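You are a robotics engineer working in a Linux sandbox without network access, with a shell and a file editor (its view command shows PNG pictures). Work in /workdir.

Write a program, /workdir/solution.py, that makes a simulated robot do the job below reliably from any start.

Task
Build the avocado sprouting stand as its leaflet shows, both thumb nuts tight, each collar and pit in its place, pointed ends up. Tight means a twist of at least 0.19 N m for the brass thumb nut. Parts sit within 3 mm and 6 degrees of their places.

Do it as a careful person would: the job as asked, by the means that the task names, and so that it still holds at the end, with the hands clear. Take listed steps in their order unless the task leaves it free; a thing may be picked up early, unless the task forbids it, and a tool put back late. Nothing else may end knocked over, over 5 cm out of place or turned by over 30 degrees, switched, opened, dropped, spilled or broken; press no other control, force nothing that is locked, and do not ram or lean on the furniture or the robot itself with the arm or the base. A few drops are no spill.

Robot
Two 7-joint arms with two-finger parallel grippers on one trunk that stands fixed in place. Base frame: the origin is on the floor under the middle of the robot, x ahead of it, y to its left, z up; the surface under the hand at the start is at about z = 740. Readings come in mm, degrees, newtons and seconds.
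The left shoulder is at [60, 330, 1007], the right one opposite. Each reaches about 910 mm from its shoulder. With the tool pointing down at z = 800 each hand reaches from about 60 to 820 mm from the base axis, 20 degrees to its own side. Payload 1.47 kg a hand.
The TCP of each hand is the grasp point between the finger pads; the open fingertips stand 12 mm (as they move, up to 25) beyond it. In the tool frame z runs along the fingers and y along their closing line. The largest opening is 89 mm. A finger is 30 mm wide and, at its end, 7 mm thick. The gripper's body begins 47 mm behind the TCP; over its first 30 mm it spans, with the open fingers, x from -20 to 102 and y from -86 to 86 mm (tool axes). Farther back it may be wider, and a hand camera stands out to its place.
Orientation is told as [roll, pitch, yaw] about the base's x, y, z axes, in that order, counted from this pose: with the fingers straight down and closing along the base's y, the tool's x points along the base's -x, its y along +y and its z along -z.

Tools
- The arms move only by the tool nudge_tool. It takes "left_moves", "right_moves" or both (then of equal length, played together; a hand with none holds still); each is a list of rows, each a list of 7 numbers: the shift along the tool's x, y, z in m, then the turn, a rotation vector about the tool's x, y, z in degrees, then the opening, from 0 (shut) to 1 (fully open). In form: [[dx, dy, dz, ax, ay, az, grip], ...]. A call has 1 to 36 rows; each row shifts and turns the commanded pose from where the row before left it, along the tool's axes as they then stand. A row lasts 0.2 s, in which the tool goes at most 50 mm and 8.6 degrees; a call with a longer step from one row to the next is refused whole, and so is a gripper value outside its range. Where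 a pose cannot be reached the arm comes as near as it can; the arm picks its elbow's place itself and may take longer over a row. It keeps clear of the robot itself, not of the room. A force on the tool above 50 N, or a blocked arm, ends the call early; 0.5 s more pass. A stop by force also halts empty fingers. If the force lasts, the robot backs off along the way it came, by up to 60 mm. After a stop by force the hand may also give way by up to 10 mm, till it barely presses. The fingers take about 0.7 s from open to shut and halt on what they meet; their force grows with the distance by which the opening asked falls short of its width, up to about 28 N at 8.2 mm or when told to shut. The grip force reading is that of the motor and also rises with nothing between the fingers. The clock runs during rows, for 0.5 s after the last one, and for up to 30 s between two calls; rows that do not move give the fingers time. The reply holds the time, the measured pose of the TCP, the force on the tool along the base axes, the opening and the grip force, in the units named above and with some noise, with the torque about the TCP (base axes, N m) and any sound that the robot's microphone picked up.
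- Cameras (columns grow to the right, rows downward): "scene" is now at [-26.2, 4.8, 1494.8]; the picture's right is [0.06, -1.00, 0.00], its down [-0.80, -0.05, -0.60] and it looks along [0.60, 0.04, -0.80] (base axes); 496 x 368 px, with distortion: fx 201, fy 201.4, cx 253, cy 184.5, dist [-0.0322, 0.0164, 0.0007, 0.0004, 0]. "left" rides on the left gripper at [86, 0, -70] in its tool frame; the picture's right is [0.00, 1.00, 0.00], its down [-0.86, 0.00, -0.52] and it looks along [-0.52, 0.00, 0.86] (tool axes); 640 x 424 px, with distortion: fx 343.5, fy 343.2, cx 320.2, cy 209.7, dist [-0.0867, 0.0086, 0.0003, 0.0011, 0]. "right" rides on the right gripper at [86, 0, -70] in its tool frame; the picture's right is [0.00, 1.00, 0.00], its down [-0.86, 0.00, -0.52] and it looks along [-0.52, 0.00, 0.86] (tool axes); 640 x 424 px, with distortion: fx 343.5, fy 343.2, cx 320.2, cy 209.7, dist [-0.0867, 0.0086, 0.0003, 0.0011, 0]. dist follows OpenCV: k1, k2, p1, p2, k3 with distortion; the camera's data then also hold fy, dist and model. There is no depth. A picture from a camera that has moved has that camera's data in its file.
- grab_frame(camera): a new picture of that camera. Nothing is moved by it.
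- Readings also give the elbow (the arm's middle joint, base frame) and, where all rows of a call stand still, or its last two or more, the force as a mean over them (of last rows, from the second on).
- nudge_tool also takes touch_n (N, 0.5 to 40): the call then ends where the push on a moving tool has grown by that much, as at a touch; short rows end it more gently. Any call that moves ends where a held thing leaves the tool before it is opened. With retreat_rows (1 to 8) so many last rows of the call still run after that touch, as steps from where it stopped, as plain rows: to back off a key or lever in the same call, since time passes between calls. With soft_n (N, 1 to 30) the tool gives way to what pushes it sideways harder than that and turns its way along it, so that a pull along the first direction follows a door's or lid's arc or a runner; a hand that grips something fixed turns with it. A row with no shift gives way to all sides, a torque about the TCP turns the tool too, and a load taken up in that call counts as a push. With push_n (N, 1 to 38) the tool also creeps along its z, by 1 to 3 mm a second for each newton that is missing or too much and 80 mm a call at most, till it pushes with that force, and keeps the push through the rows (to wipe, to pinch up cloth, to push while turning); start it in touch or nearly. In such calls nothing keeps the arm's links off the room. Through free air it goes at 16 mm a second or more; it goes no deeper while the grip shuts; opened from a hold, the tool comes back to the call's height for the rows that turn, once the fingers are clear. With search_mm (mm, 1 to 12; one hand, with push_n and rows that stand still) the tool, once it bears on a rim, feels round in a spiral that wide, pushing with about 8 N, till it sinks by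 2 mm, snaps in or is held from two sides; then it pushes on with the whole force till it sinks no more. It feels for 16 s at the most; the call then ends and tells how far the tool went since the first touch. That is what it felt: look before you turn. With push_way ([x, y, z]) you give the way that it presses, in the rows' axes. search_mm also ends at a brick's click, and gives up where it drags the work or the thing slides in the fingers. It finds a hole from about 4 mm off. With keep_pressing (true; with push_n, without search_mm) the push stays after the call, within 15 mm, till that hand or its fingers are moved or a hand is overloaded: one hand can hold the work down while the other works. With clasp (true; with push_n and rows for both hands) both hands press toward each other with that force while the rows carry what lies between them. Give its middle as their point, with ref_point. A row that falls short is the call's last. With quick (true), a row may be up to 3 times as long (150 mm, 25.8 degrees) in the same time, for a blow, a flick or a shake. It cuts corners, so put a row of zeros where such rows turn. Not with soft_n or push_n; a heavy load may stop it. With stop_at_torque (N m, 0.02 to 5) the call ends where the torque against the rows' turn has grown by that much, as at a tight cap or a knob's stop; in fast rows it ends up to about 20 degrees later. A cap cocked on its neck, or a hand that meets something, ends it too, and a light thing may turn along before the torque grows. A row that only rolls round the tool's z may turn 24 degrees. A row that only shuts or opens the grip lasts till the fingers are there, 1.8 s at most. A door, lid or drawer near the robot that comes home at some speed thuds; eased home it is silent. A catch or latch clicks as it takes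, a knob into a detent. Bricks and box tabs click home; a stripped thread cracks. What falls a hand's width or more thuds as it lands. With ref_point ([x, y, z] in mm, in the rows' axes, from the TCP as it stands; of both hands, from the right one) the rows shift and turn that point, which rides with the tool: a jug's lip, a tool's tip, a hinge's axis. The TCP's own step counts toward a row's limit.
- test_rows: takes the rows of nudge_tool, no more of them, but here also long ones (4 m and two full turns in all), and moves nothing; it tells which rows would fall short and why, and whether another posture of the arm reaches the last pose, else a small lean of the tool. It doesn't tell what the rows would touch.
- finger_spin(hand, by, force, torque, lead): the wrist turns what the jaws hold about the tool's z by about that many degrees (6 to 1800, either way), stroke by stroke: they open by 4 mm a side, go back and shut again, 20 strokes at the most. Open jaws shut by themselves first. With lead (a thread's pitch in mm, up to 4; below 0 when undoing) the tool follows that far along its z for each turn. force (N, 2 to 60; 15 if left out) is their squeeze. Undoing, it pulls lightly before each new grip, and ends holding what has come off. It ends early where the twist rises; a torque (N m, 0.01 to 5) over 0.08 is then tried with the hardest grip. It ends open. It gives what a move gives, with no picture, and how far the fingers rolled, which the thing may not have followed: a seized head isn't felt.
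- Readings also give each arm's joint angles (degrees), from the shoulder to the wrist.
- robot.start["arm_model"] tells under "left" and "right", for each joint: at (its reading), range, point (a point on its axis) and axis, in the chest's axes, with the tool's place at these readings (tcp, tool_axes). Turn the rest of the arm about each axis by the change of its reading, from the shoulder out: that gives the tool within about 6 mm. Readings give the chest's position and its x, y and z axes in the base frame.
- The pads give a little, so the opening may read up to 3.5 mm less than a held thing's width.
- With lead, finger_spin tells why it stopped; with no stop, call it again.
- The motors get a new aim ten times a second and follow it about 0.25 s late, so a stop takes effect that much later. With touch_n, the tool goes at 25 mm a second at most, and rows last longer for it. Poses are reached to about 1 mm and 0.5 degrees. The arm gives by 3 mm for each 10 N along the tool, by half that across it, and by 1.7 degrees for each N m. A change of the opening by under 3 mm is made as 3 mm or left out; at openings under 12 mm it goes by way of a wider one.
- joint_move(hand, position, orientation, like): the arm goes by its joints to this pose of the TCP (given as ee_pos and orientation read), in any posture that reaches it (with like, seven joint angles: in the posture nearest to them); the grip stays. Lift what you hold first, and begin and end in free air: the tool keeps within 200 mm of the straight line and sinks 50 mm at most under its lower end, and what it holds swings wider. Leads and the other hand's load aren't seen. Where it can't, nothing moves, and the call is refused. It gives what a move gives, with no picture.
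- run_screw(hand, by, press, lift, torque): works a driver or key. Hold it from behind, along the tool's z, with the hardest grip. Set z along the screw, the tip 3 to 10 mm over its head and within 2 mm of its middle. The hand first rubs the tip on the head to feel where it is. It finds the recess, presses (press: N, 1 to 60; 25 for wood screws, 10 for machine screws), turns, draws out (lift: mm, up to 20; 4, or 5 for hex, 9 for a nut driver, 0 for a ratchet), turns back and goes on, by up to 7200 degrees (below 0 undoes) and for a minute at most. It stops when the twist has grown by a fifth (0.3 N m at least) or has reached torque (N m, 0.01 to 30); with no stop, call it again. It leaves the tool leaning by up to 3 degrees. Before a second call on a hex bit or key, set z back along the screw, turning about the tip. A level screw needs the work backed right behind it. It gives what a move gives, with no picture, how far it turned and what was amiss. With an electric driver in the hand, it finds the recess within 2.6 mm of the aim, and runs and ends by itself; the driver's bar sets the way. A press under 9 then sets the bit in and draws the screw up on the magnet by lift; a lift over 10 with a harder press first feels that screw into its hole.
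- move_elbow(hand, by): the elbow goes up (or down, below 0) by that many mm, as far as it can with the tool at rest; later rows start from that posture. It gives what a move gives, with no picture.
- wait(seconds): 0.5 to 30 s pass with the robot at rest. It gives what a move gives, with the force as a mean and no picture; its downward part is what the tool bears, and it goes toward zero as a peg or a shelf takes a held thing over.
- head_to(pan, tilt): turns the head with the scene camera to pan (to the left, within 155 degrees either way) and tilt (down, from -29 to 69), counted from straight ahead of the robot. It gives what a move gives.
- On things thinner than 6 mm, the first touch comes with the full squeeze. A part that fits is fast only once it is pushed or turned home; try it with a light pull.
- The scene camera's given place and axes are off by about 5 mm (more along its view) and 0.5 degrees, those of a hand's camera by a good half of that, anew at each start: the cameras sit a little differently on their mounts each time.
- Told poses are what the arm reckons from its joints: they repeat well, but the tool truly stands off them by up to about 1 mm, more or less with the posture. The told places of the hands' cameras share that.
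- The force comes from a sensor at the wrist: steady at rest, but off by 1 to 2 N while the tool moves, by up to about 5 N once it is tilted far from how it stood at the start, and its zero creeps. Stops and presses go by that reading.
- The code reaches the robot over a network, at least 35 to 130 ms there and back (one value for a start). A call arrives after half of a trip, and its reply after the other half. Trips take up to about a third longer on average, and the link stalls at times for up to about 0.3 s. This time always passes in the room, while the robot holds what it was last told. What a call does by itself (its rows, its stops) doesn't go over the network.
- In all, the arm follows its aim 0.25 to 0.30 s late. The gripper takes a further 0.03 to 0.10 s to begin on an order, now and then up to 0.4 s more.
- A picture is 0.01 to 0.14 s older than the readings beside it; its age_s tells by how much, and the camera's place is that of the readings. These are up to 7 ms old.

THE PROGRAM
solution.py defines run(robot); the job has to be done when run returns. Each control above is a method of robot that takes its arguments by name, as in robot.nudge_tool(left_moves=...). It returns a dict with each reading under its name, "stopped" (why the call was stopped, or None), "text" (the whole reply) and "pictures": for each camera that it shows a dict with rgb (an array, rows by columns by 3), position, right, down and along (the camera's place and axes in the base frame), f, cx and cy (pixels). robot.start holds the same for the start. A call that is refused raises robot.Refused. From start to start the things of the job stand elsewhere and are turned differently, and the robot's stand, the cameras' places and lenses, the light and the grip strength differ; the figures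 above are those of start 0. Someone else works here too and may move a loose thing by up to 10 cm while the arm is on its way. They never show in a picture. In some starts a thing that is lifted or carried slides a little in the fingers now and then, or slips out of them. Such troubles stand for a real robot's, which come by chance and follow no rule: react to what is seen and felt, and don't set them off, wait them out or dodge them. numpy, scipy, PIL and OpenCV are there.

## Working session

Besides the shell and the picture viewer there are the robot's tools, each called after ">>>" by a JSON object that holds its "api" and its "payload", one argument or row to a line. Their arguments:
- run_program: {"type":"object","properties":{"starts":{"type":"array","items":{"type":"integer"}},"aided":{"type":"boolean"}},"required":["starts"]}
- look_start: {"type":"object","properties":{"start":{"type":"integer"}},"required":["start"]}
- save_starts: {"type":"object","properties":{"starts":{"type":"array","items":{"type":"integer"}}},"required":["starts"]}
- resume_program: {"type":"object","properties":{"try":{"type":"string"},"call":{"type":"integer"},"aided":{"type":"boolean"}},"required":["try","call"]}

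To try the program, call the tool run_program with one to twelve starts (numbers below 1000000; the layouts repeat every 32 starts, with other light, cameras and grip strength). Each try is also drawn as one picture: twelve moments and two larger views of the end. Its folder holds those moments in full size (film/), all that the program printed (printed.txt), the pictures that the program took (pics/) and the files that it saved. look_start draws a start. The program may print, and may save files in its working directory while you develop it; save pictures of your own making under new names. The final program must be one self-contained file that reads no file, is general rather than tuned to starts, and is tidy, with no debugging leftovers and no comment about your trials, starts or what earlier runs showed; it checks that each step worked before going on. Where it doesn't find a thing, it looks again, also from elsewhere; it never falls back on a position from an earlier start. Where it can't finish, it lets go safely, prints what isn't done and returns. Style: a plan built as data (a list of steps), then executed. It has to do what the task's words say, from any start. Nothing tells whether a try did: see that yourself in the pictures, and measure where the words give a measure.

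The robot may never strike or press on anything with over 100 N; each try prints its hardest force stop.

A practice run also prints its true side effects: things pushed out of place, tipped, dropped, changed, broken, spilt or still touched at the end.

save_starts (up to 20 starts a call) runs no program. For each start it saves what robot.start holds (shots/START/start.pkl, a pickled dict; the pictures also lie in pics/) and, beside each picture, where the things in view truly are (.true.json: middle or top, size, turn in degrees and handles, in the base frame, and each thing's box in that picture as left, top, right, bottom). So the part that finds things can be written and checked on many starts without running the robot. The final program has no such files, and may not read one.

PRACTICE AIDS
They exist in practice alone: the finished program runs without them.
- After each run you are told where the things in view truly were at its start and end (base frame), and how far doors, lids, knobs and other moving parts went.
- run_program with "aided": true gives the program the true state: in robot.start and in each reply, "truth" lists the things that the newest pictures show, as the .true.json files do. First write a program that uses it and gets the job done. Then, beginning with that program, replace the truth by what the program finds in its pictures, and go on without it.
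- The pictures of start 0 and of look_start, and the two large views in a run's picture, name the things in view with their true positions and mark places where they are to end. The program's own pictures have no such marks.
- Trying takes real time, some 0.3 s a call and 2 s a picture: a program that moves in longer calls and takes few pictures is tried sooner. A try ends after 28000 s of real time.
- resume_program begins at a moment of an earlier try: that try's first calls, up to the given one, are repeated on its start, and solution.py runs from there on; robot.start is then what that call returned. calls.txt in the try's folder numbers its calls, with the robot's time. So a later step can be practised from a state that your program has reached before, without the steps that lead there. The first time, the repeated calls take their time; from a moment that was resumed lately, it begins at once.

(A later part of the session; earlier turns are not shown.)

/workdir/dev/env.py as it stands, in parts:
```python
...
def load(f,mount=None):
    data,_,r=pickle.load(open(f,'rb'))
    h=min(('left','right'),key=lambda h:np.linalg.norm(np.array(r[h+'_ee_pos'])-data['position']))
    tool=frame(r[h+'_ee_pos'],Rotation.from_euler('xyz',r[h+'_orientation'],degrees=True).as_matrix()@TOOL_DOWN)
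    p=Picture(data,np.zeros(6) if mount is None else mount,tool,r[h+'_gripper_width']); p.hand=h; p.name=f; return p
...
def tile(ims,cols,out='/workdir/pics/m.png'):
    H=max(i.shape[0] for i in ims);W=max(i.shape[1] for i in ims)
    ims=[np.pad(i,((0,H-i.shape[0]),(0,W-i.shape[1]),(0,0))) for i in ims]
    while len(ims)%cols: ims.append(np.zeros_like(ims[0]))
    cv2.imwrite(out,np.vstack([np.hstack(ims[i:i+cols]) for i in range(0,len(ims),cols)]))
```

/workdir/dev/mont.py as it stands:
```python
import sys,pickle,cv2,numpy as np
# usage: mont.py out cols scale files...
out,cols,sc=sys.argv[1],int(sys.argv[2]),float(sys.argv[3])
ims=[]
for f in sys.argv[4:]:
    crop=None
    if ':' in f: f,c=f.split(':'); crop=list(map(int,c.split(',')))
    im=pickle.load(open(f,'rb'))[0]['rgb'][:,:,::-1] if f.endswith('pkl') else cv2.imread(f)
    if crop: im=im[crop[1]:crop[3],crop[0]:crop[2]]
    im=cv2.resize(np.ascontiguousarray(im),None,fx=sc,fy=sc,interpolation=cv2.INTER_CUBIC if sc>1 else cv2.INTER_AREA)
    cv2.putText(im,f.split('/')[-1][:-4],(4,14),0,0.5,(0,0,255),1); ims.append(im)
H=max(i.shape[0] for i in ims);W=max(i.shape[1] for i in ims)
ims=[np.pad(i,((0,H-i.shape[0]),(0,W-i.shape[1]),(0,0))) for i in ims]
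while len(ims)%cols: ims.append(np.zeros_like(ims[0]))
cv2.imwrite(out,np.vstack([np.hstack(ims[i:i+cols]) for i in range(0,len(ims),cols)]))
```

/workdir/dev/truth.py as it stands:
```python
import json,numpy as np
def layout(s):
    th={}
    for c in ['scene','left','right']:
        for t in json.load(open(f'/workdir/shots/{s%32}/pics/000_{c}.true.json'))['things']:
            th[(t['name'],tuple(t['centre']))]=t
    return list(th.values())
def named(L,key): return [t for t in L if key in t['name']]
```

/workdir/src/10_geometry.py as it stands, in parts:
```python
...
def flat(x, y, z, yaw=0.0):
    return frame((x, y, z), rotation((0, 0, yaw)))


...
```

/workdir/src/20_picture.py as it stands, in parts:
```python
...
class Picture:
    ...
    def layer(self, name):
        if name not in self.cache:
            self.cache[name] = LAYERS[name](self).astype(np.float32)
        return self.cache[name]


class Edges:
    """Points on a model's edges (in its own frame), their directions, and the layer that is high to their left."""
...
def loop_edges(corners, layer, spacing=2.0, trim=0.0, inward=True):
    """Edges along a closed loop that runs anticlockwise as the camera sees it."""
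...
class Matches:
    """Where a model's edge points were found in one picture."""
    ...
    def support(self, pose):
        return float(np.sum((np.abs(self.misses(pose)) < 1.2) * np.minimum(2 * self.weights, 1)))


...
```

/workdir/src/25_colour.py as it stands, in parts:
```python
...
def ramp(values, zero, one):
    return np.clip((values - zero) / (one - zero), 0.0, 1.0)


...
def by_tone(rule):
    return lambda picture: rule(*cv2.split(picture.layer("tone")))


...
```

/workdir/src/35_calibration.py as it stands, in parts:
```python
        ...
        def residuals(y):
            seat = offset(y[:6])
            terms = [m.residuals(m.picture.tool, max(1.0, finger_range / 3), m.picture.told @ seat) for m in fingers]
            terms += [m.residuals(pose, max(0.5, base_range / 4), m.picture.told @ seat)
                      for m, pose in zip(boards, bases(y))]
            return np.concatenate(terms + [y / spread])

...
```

View /workdir/pics/m.png

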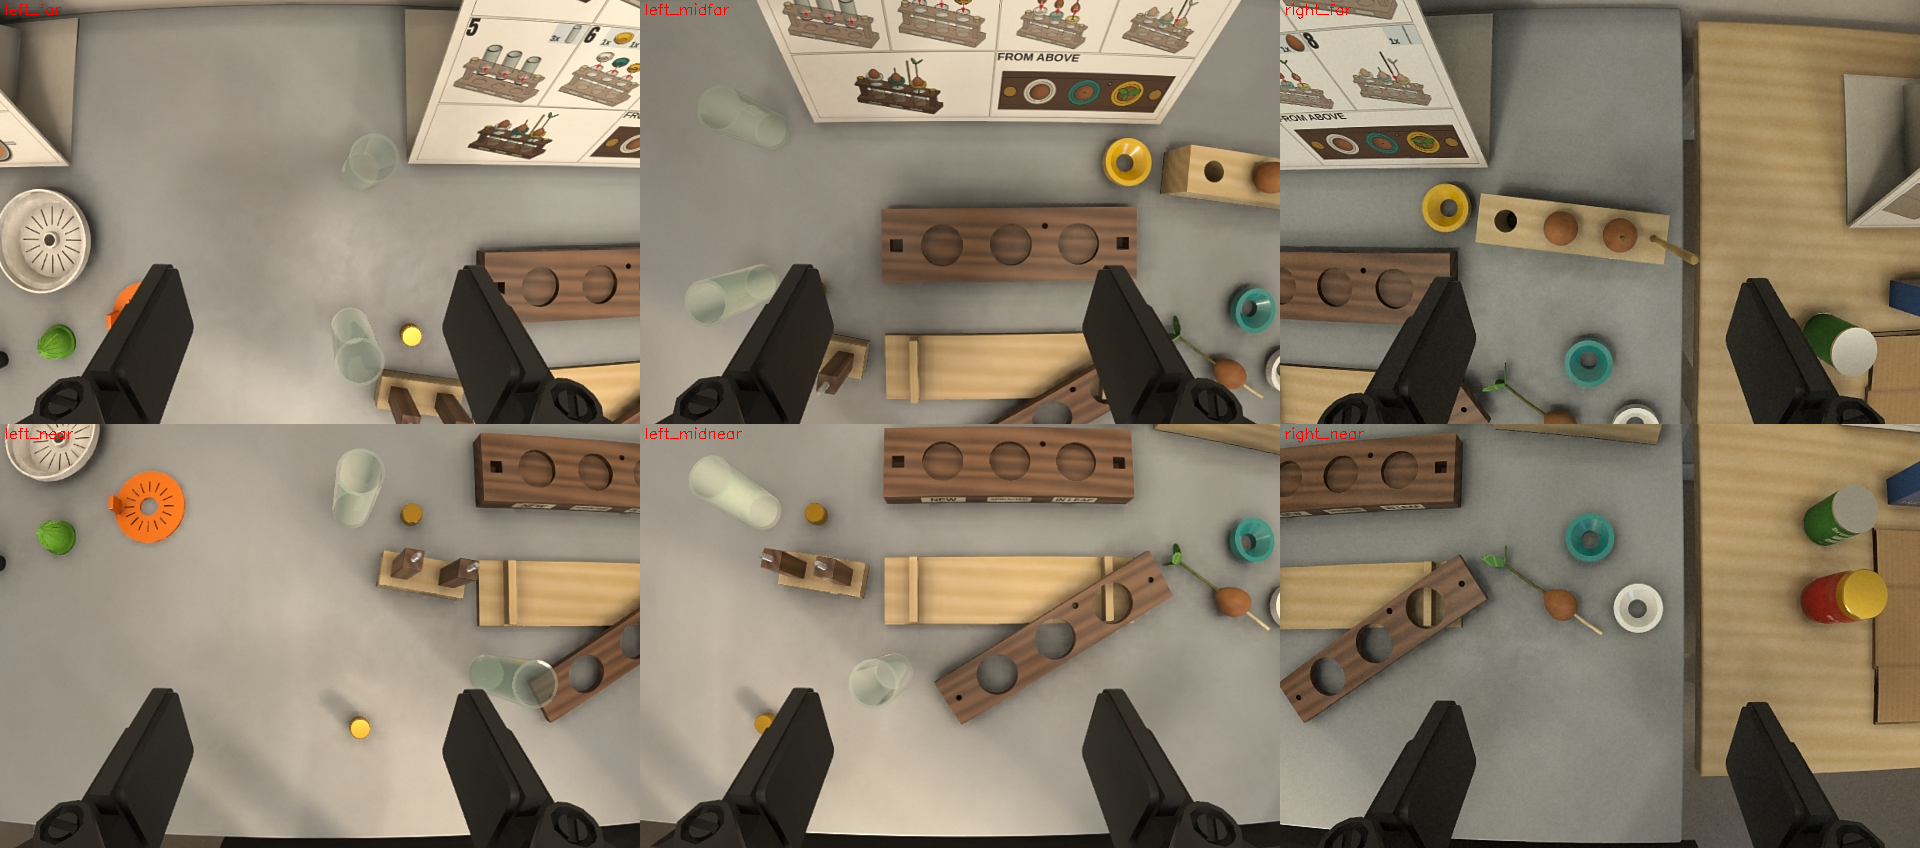

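```bash
cd /workdir && cat > dev/t_lay.py <<'E'
exec(open('/workdir/dev/env.py').read())
import collections
c=collections.Counter()
for s in range(32):
    L=layout(s)
    for t in L: c[t['name']]+=1
print(c)
for s in range(32):
    L=layout(s); b=named(L,'stand base')[0]
    lf=[t for t in L if 'leaflet' in t['name'] or 'instruc' in t['name']]
    odd=[(t['name'].split()[0],t['foot_top_z'][0],t['tilt']) for t in L if any(k in t['name'] for k in('collar','nut','vase ','glass')) and 'rail' not in t['name'] and (t['foot_top_z'][0]!=740 or t['tilt']>0)]
    r=named(L,'rail')[0]; p=named(L,'bare'); l=named(L,'leafy')
    print(s,'base',b['centre'][:2],b['yaw'],'| rail',r['centre'],r['yaw'],r['tilt'],'| bare',[(t['centre'][:2],t['yaw']) for t in p],'| leafy',[(t['centre'],t['yaw'],t['tilt']) for t in l],odd,[(t['centre'],t['size'],t['yaw'],t['tilt']) for t in lf])
E
python dev/t_lay.py | sed 's/\.0//g'
```

```text
Counter({'glass vase': 96, 'stand post': 64, 'brass thumb nut': 64, 'sprouting stand base': 32, 'vase rail': 32, 'white pit collar': 32, 'bare avocado pit': 32, 'teal pit collar': 32, 'sprouted avocado pit': 32, 'yellow pit collar': 32, 'leafy avocado pit': 32, 'bamboo stake': 32})
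0 base [648, 29] -89 | rail [439, 26, 749] 175 2 | bare [([742, -251], -87)] | leafy [([536, -249, 755], 111, 93)] [] []
1 base [634, 4] -91 | rail [398, 127, 748] -75 3 | bare [([746, -203], -89)] | leafy [([764, 116, 755], 2, 93)] [] []
2 base [649, -10] -89 | rail [442, -61, 755] -58 7 | bare [([725, -290], -97)] | leafy [([499, -266, 758], 141, 93)] [] []
3 base [646, 90] -90 | rail [479, 47, 759] 103 3 | bare [([714, -165], -82)] | leafy [([728, 155, 764], 69, 90)] [] []
4 base [637, 16] -87 | rail [461, -226, 744] -68 0 | bare [([752, -255], -82)] | leafy [([789, -207, 755], -159, 93)] [] []
5 base [634, 2] -88 | rail [458, -188, 744] -72 0 | bare [([678, -283], -94)] | leafy [([568, -183, 758], 82, 89)] [] []
6 base [642, -5] -91 | rail [398, 145, 744] -92 0 | bare [([740, -288], -85)] | leafy [([724, -91, 757], -165, 91)] [] []
7 base [630, -124] -90 | rail [439, -265, 759] -76 6 | bare [([715, -392], -100)] | leafy [([788, -446, 755], 10, 93)] [] []
8 base [654, -18] -95 | rail [541, -74, 762] 92 0 | bare [([731, -342], -93)] | leafy [([787, -478, 755], -33, 93)] [] []
9 base [646, 40] -90 | rail [424, -16, 762] 165 15 | bare [([747, -237], -90)] | leafy [([686, -237, 758], -162, 94)] [] []
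10 base [646, 40] -90 | rail [431, -124, 762] -179 5 | bare [([732, -213], -88)] | leafy [([938, -174, 761], -53, 87)] [] []
11 base [646, 26] -90 | rail [427, -113, 755] -17 4 | bare [([726, -288], -93)] | leafy [([440, -227, 755], -123, 93)] [] []
12 base [682, 60] -79 | rail [437, 7, 759] 155 17 | bare [([736, -300], -88)] | leafy [([609, -202, 755], 1, 93)] [] []
13 base [659, 6] -83 | rail [392, 118, 744] -91 0 | bare [([733, -265], -91)] | leafy [([740, -57, 755], 173, 93)] [] []
14 base [634, -69] -86 | rail [440, -116, 755] -87 5 | bare [([745, -338], -86)] | leafy [([696, -290, 757], -7, 91)] [] []
15 base [672, -27] -96 | rail [473, -25, 754] 68 4 | bare [([741, -285], -90)] | leafy [([796, -283, 758], 175, 89)] [] []
16 base [646, -110] -90 | rail [558, -135, 759] 89 18 | bare [([717, -385], -86)] | leafy [([817, -417, 755], -154, 93)] [] []
17 base [625, -55] -90 | rail [409, -132, 748] 60 2 | bare [([739, -352], -93)] | leafy [([720, -79, 755], -174, 93)] [] []
18 base [653, -33] 86 | rail [513, -292, 762] 97 0 | bare [([728, -337], -88)] | leafy [([640, -326, 755], -174, 93)] [] []
19 base [637, -4] -89 | rail [452, -181, 744] -76 0 | bare [([732, -299], -89)] | leafy [([838, -272, 755], -36, 93)] [] []
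20 base [643, -40] -85 | rail [457, -244, 758] -80 6 | bare [([708, -334], -66)] | leafy [([666, -426, 753], -2, 101)] [] []
21 base [634, 31] -90 | rail [461, -235, 754] 77 4 | bare [([725, -283], -90)] | leafy [([665, -311, 758], -18, 88)] [] []
22 base [642, 65] -95 | rail [540, -208, 760] 4 6 | bare [([741, -185], -90)] | leafy [([835, -231, 755], -25, 93)] [] []
23 base [636, 91] -91 | rail [511, -198, 757] 155 26 | bare [([728, -198], -97)] | leafy [([561, -92, 757], 79, 89)] [] []
24 base [646, 40] -90 | rail [542, -7, 762] 84 0 | bare [([718, -234], -91)] | leafy [([428, -45, 755], -168, 93)] [] []
25 base [646, -10] -90 | rail [442, -132, 762] -140 0 | bare [([741, -285], -90)] | leafy [([656, -213, 755], 135, 93)] [] []
26 base [658, -45] -99 | rail [530, -63, 762] -91 0 | bare [([746, -321], -87)] | leafy [([395, -235, 758], 29, 93)] [] []
27 base [646, 90] -90 | rail [401, 29, 749] -117 3 | bare [([741, -185], -90)] | leafy [([621, -228, 757], -161, 91)] [] []
28 base [634, 32] -89 | rail [456, -66, 758] -55 10 | bare [([744, -225], -92)] | leafy [([750, -36, 755], 13, 93)] [] []
29 base [629, -12] -90 | rail [435, -153, 748] 66 2 | bare [([723, -290], -84)] | leafy [([824, -327, 755], -150, 93)] [] []
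30 base [716, 125] -97 | rail [432, -111, 754] -101 18 | bare [([748, -202], -88)] | leafy [([637, -85, 755], 168, 93)] [] []
31 base [646, 190] -90 | rail [488, 57, 761] 110 5 | bare [([741, -85], -90)] | leafy [([829, -214, 755], 8, 93)] [] []
```

```bash
cd /workdir && cat >> dev/env.py <<'E'
def dd(s): return f'/workdir/runs/007_start33' if s==33 else f'/workdir/runs/008_start{s}'
SURV=(33,34,35,39,41,42,48,50,55)
def survey(s,cal=False,names=('near','far','midfar','midnear')):
    C=pickle.load(open('/workdir/dev/cal.pkl','rb')); out=[]
    for h in ('left','right'):
        m=C[(s,h)][0].copy() if cal else np.zeros(6)
        out+=[load(f'{dd(s)}/{h}_{n}.pkl',m) for n in names if os.path.exists(f'{dd(s)}/{h}_{n}.pkl')]
    return out
E
python dev/mont.py pics/m.png 3 0.8 runs/007_start33/right_midfar.pkl runs/008_start{34,35,39,41,42,48,50,55}/right_midfar.pkl
```

```text
(no output)
```

View /workdir/pics/m.png

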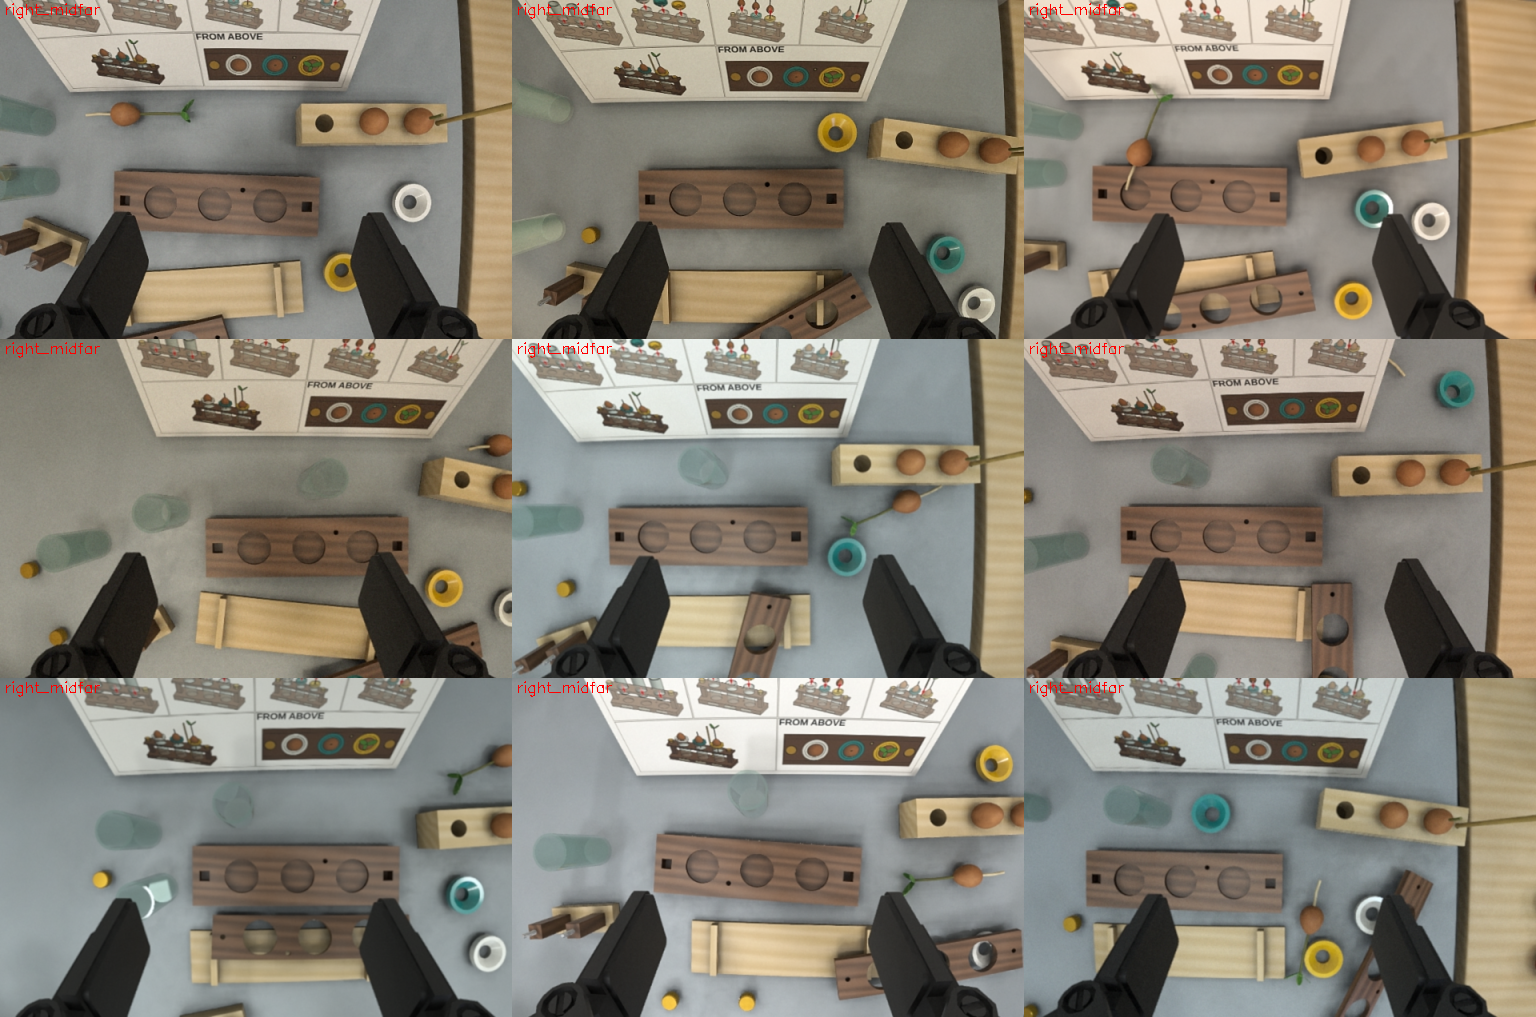

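```bash
cd /workdir && cat > dev/t_leaf.py <<'E'
exec(open('/workdir/dev/env.py').read())
LAYERS['paper']=by_tone(lambda r,b,l: ramp(l,-0.1,0.45))
def face(w,lean,H=260):
    d=np.array([0,math.sin(math.radians(lean)),math.cos(math.radians(lean))])
    return np.array([[-w,0,0],[w,0,0],[w,0,0]+d*H,[-w,0,0]+d*H],float)
for s in SURV:
    P=survey(s,True,('far','midfar','top'))
    best=None
    for y0 in range(-100,120,30):
        x=np.array([800.,y0,-90,200,35])
        for reach in (30,15,8,4,2):
            M=[]
            for p in P:
                F=face(x[3],x[4]); T=flat(x[0],x[1],741,x[2])
                e=loop_edges(F,'paper',6,8); k=e.points[:,2]<e.points[:,2].max()-1; e=Edges(e.points[k],e.tangents[k],'paper')
                m=Matches(p,T,[e],reach); m.u=m.points[:,0]/x[3]; m.v=m.points[:,2]/math.cos(math.radians(x[4])); M.append(m)
            def res(y):
                out=[]
                for m in M:
                    m.points=np.c_[m.u*y[3],m.v*math.sin(math.radians(y[4])),m.v*math.cos(math.radians(y[4]))]
                    out.append(m.residuals(flat(y[0],y[1],741,y[2]),max(.6,reach/4)))
                return np.concatenate(out)
            x=least_squares(res,x,max_nfev=15).x; res(x)
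        sup=sum(m.support(flat(x[0],x[1],741,x[2])) for m in M)/sum(m.offered for m in M)
        if best is None or sup>best[0]: best=(sup,x)
    print(s,best,named(layout(s),'stand base')[0]['centre'])
E
time python dev/t_leaf.py
```

```text
33 (0.7559843429327011, array([801.22,  21.81, -89.9 , 210.58,  28.6 ])) [634.0, 4.0, 751.0]
34 (0.7194494932980067, array([795.22,  14.7 , -89.92, 210.23,  28.22])) [649.0, -10.0, 751.0]
35 (0.6701462282829357, array([795.45,  89.05, -89.94, 211.73,  28.25])) [646.0, 90.0, 751.0]
39 (0.9280428828943531, array([ 794.11, -110.07,  -90.06,  210.4 ,   28.62])) [630.0, -124.0, 751.0]
41 (0.7876944655689521, array([794.16,  40.04, -90.01, 209.89,  28.13])) [646.0, 40.0, 751.0]
42 (0.8746762092801353, array([795.99,  38.06, -88.33, 210.48,  28.41])) [646.0, 40.0, 751.0]
48 (0.910025706940874, array([799.2 , -51.3 , -88.41, 210.56,  28.42])) [646.0, -110.0, 751.0]
50 (0.6796116504854369, array([793.94, -60.21, -90.09, 210.54,  28.37])) [653.0, -33.0, 751.0]
55 (0.7124890644781507, array([798.66,  30.61, -92.18, 210.04,  27.66])) [636.0, 91.0, 751.0]
real	0m22.652s
user	0m22.466s
sys	0m0.089s
```

```bash
cd /workdir
ls runs/005_start1 runs/006_start1; python dev/mont.py pics/m.png 3 1 runs/008_start{35,42,55,50,48}/right_top.pkl runs/007_start33/left_top.pkl
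```

```text
runs/005_start1:
base_front.pkl
base_l.pkl
base_r.pkl
base_top.pkl
calls.txt
collar_side.pkl
collar_top.pkl
film
film.png
nut.pkl
pics
post_side.pkl
post_top.pkl
printed.txt
rack_side.pkl
rack_top.pkl
rail_top.pkl
solution.py
vase.pkl

runs/006_start1:
calls.txt
collar_side.pkl
film
film.png
g_10.pkl
g_52.pkl
g_open.pkl
g_side.pkl
own_10.pkl
own_52.pkl
pics
printed.txt
solution.py
```

View /workdir/pics/m.png

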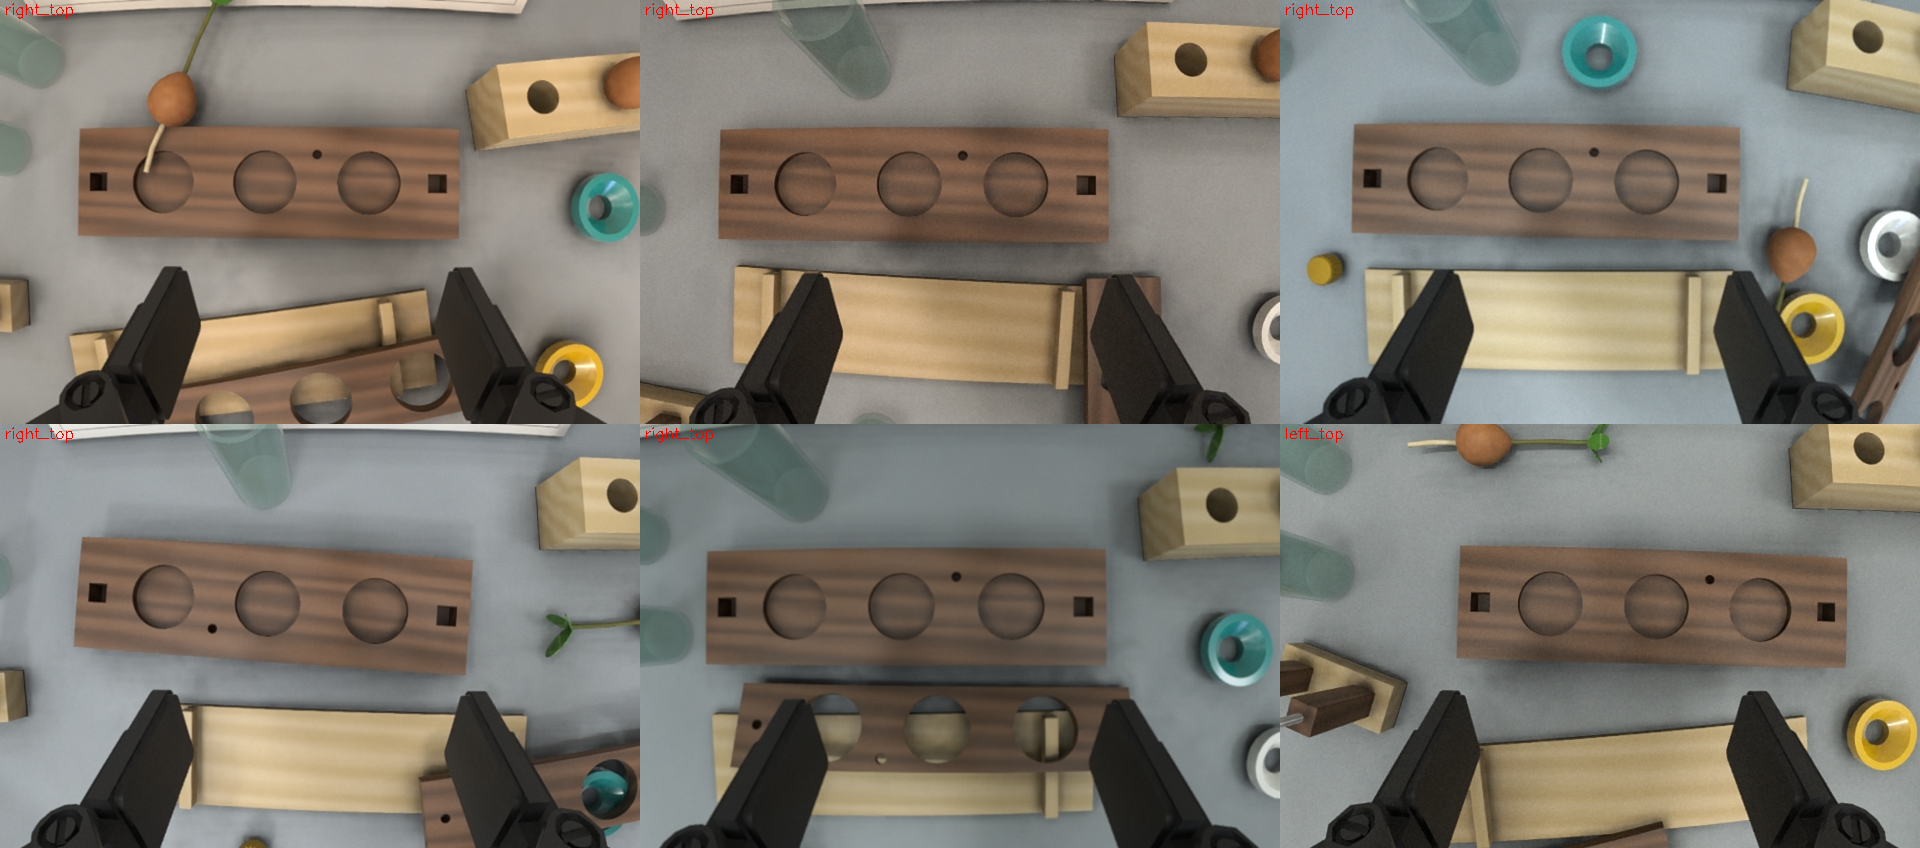

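```bash
cd /workdir
cat > dev/t_pine.py <<'E'
exec(open('/workdir/dev/env.py').read())
ims=[]
for s in (34,39,42,50):
    P=survey(s,False,('far','midnear'))
    for p in P[1:3]:
        t=p.layer('tone'); r,b,l=cv2.split(t)
        pine=ramp(b,-0.12,-0.24)*ramp(b,-0.7,-0.55)*ramp(b+1.3*r,0.02,-0.05)*ramp(r,-0.02,0.04)
        ims.append(cv2.resize(np.hstack([p.rgb[:,:,::-1],np.dstack([p.layer('walnut'),pine,p.layer('pit')])*255]).astype(np.uint8),None,fx=.7,fy=.7,interpolation=cv2.INTER_AREA))
tile(ims,2)
E
python dev/t_pine.py
```

```text
(no output)
```

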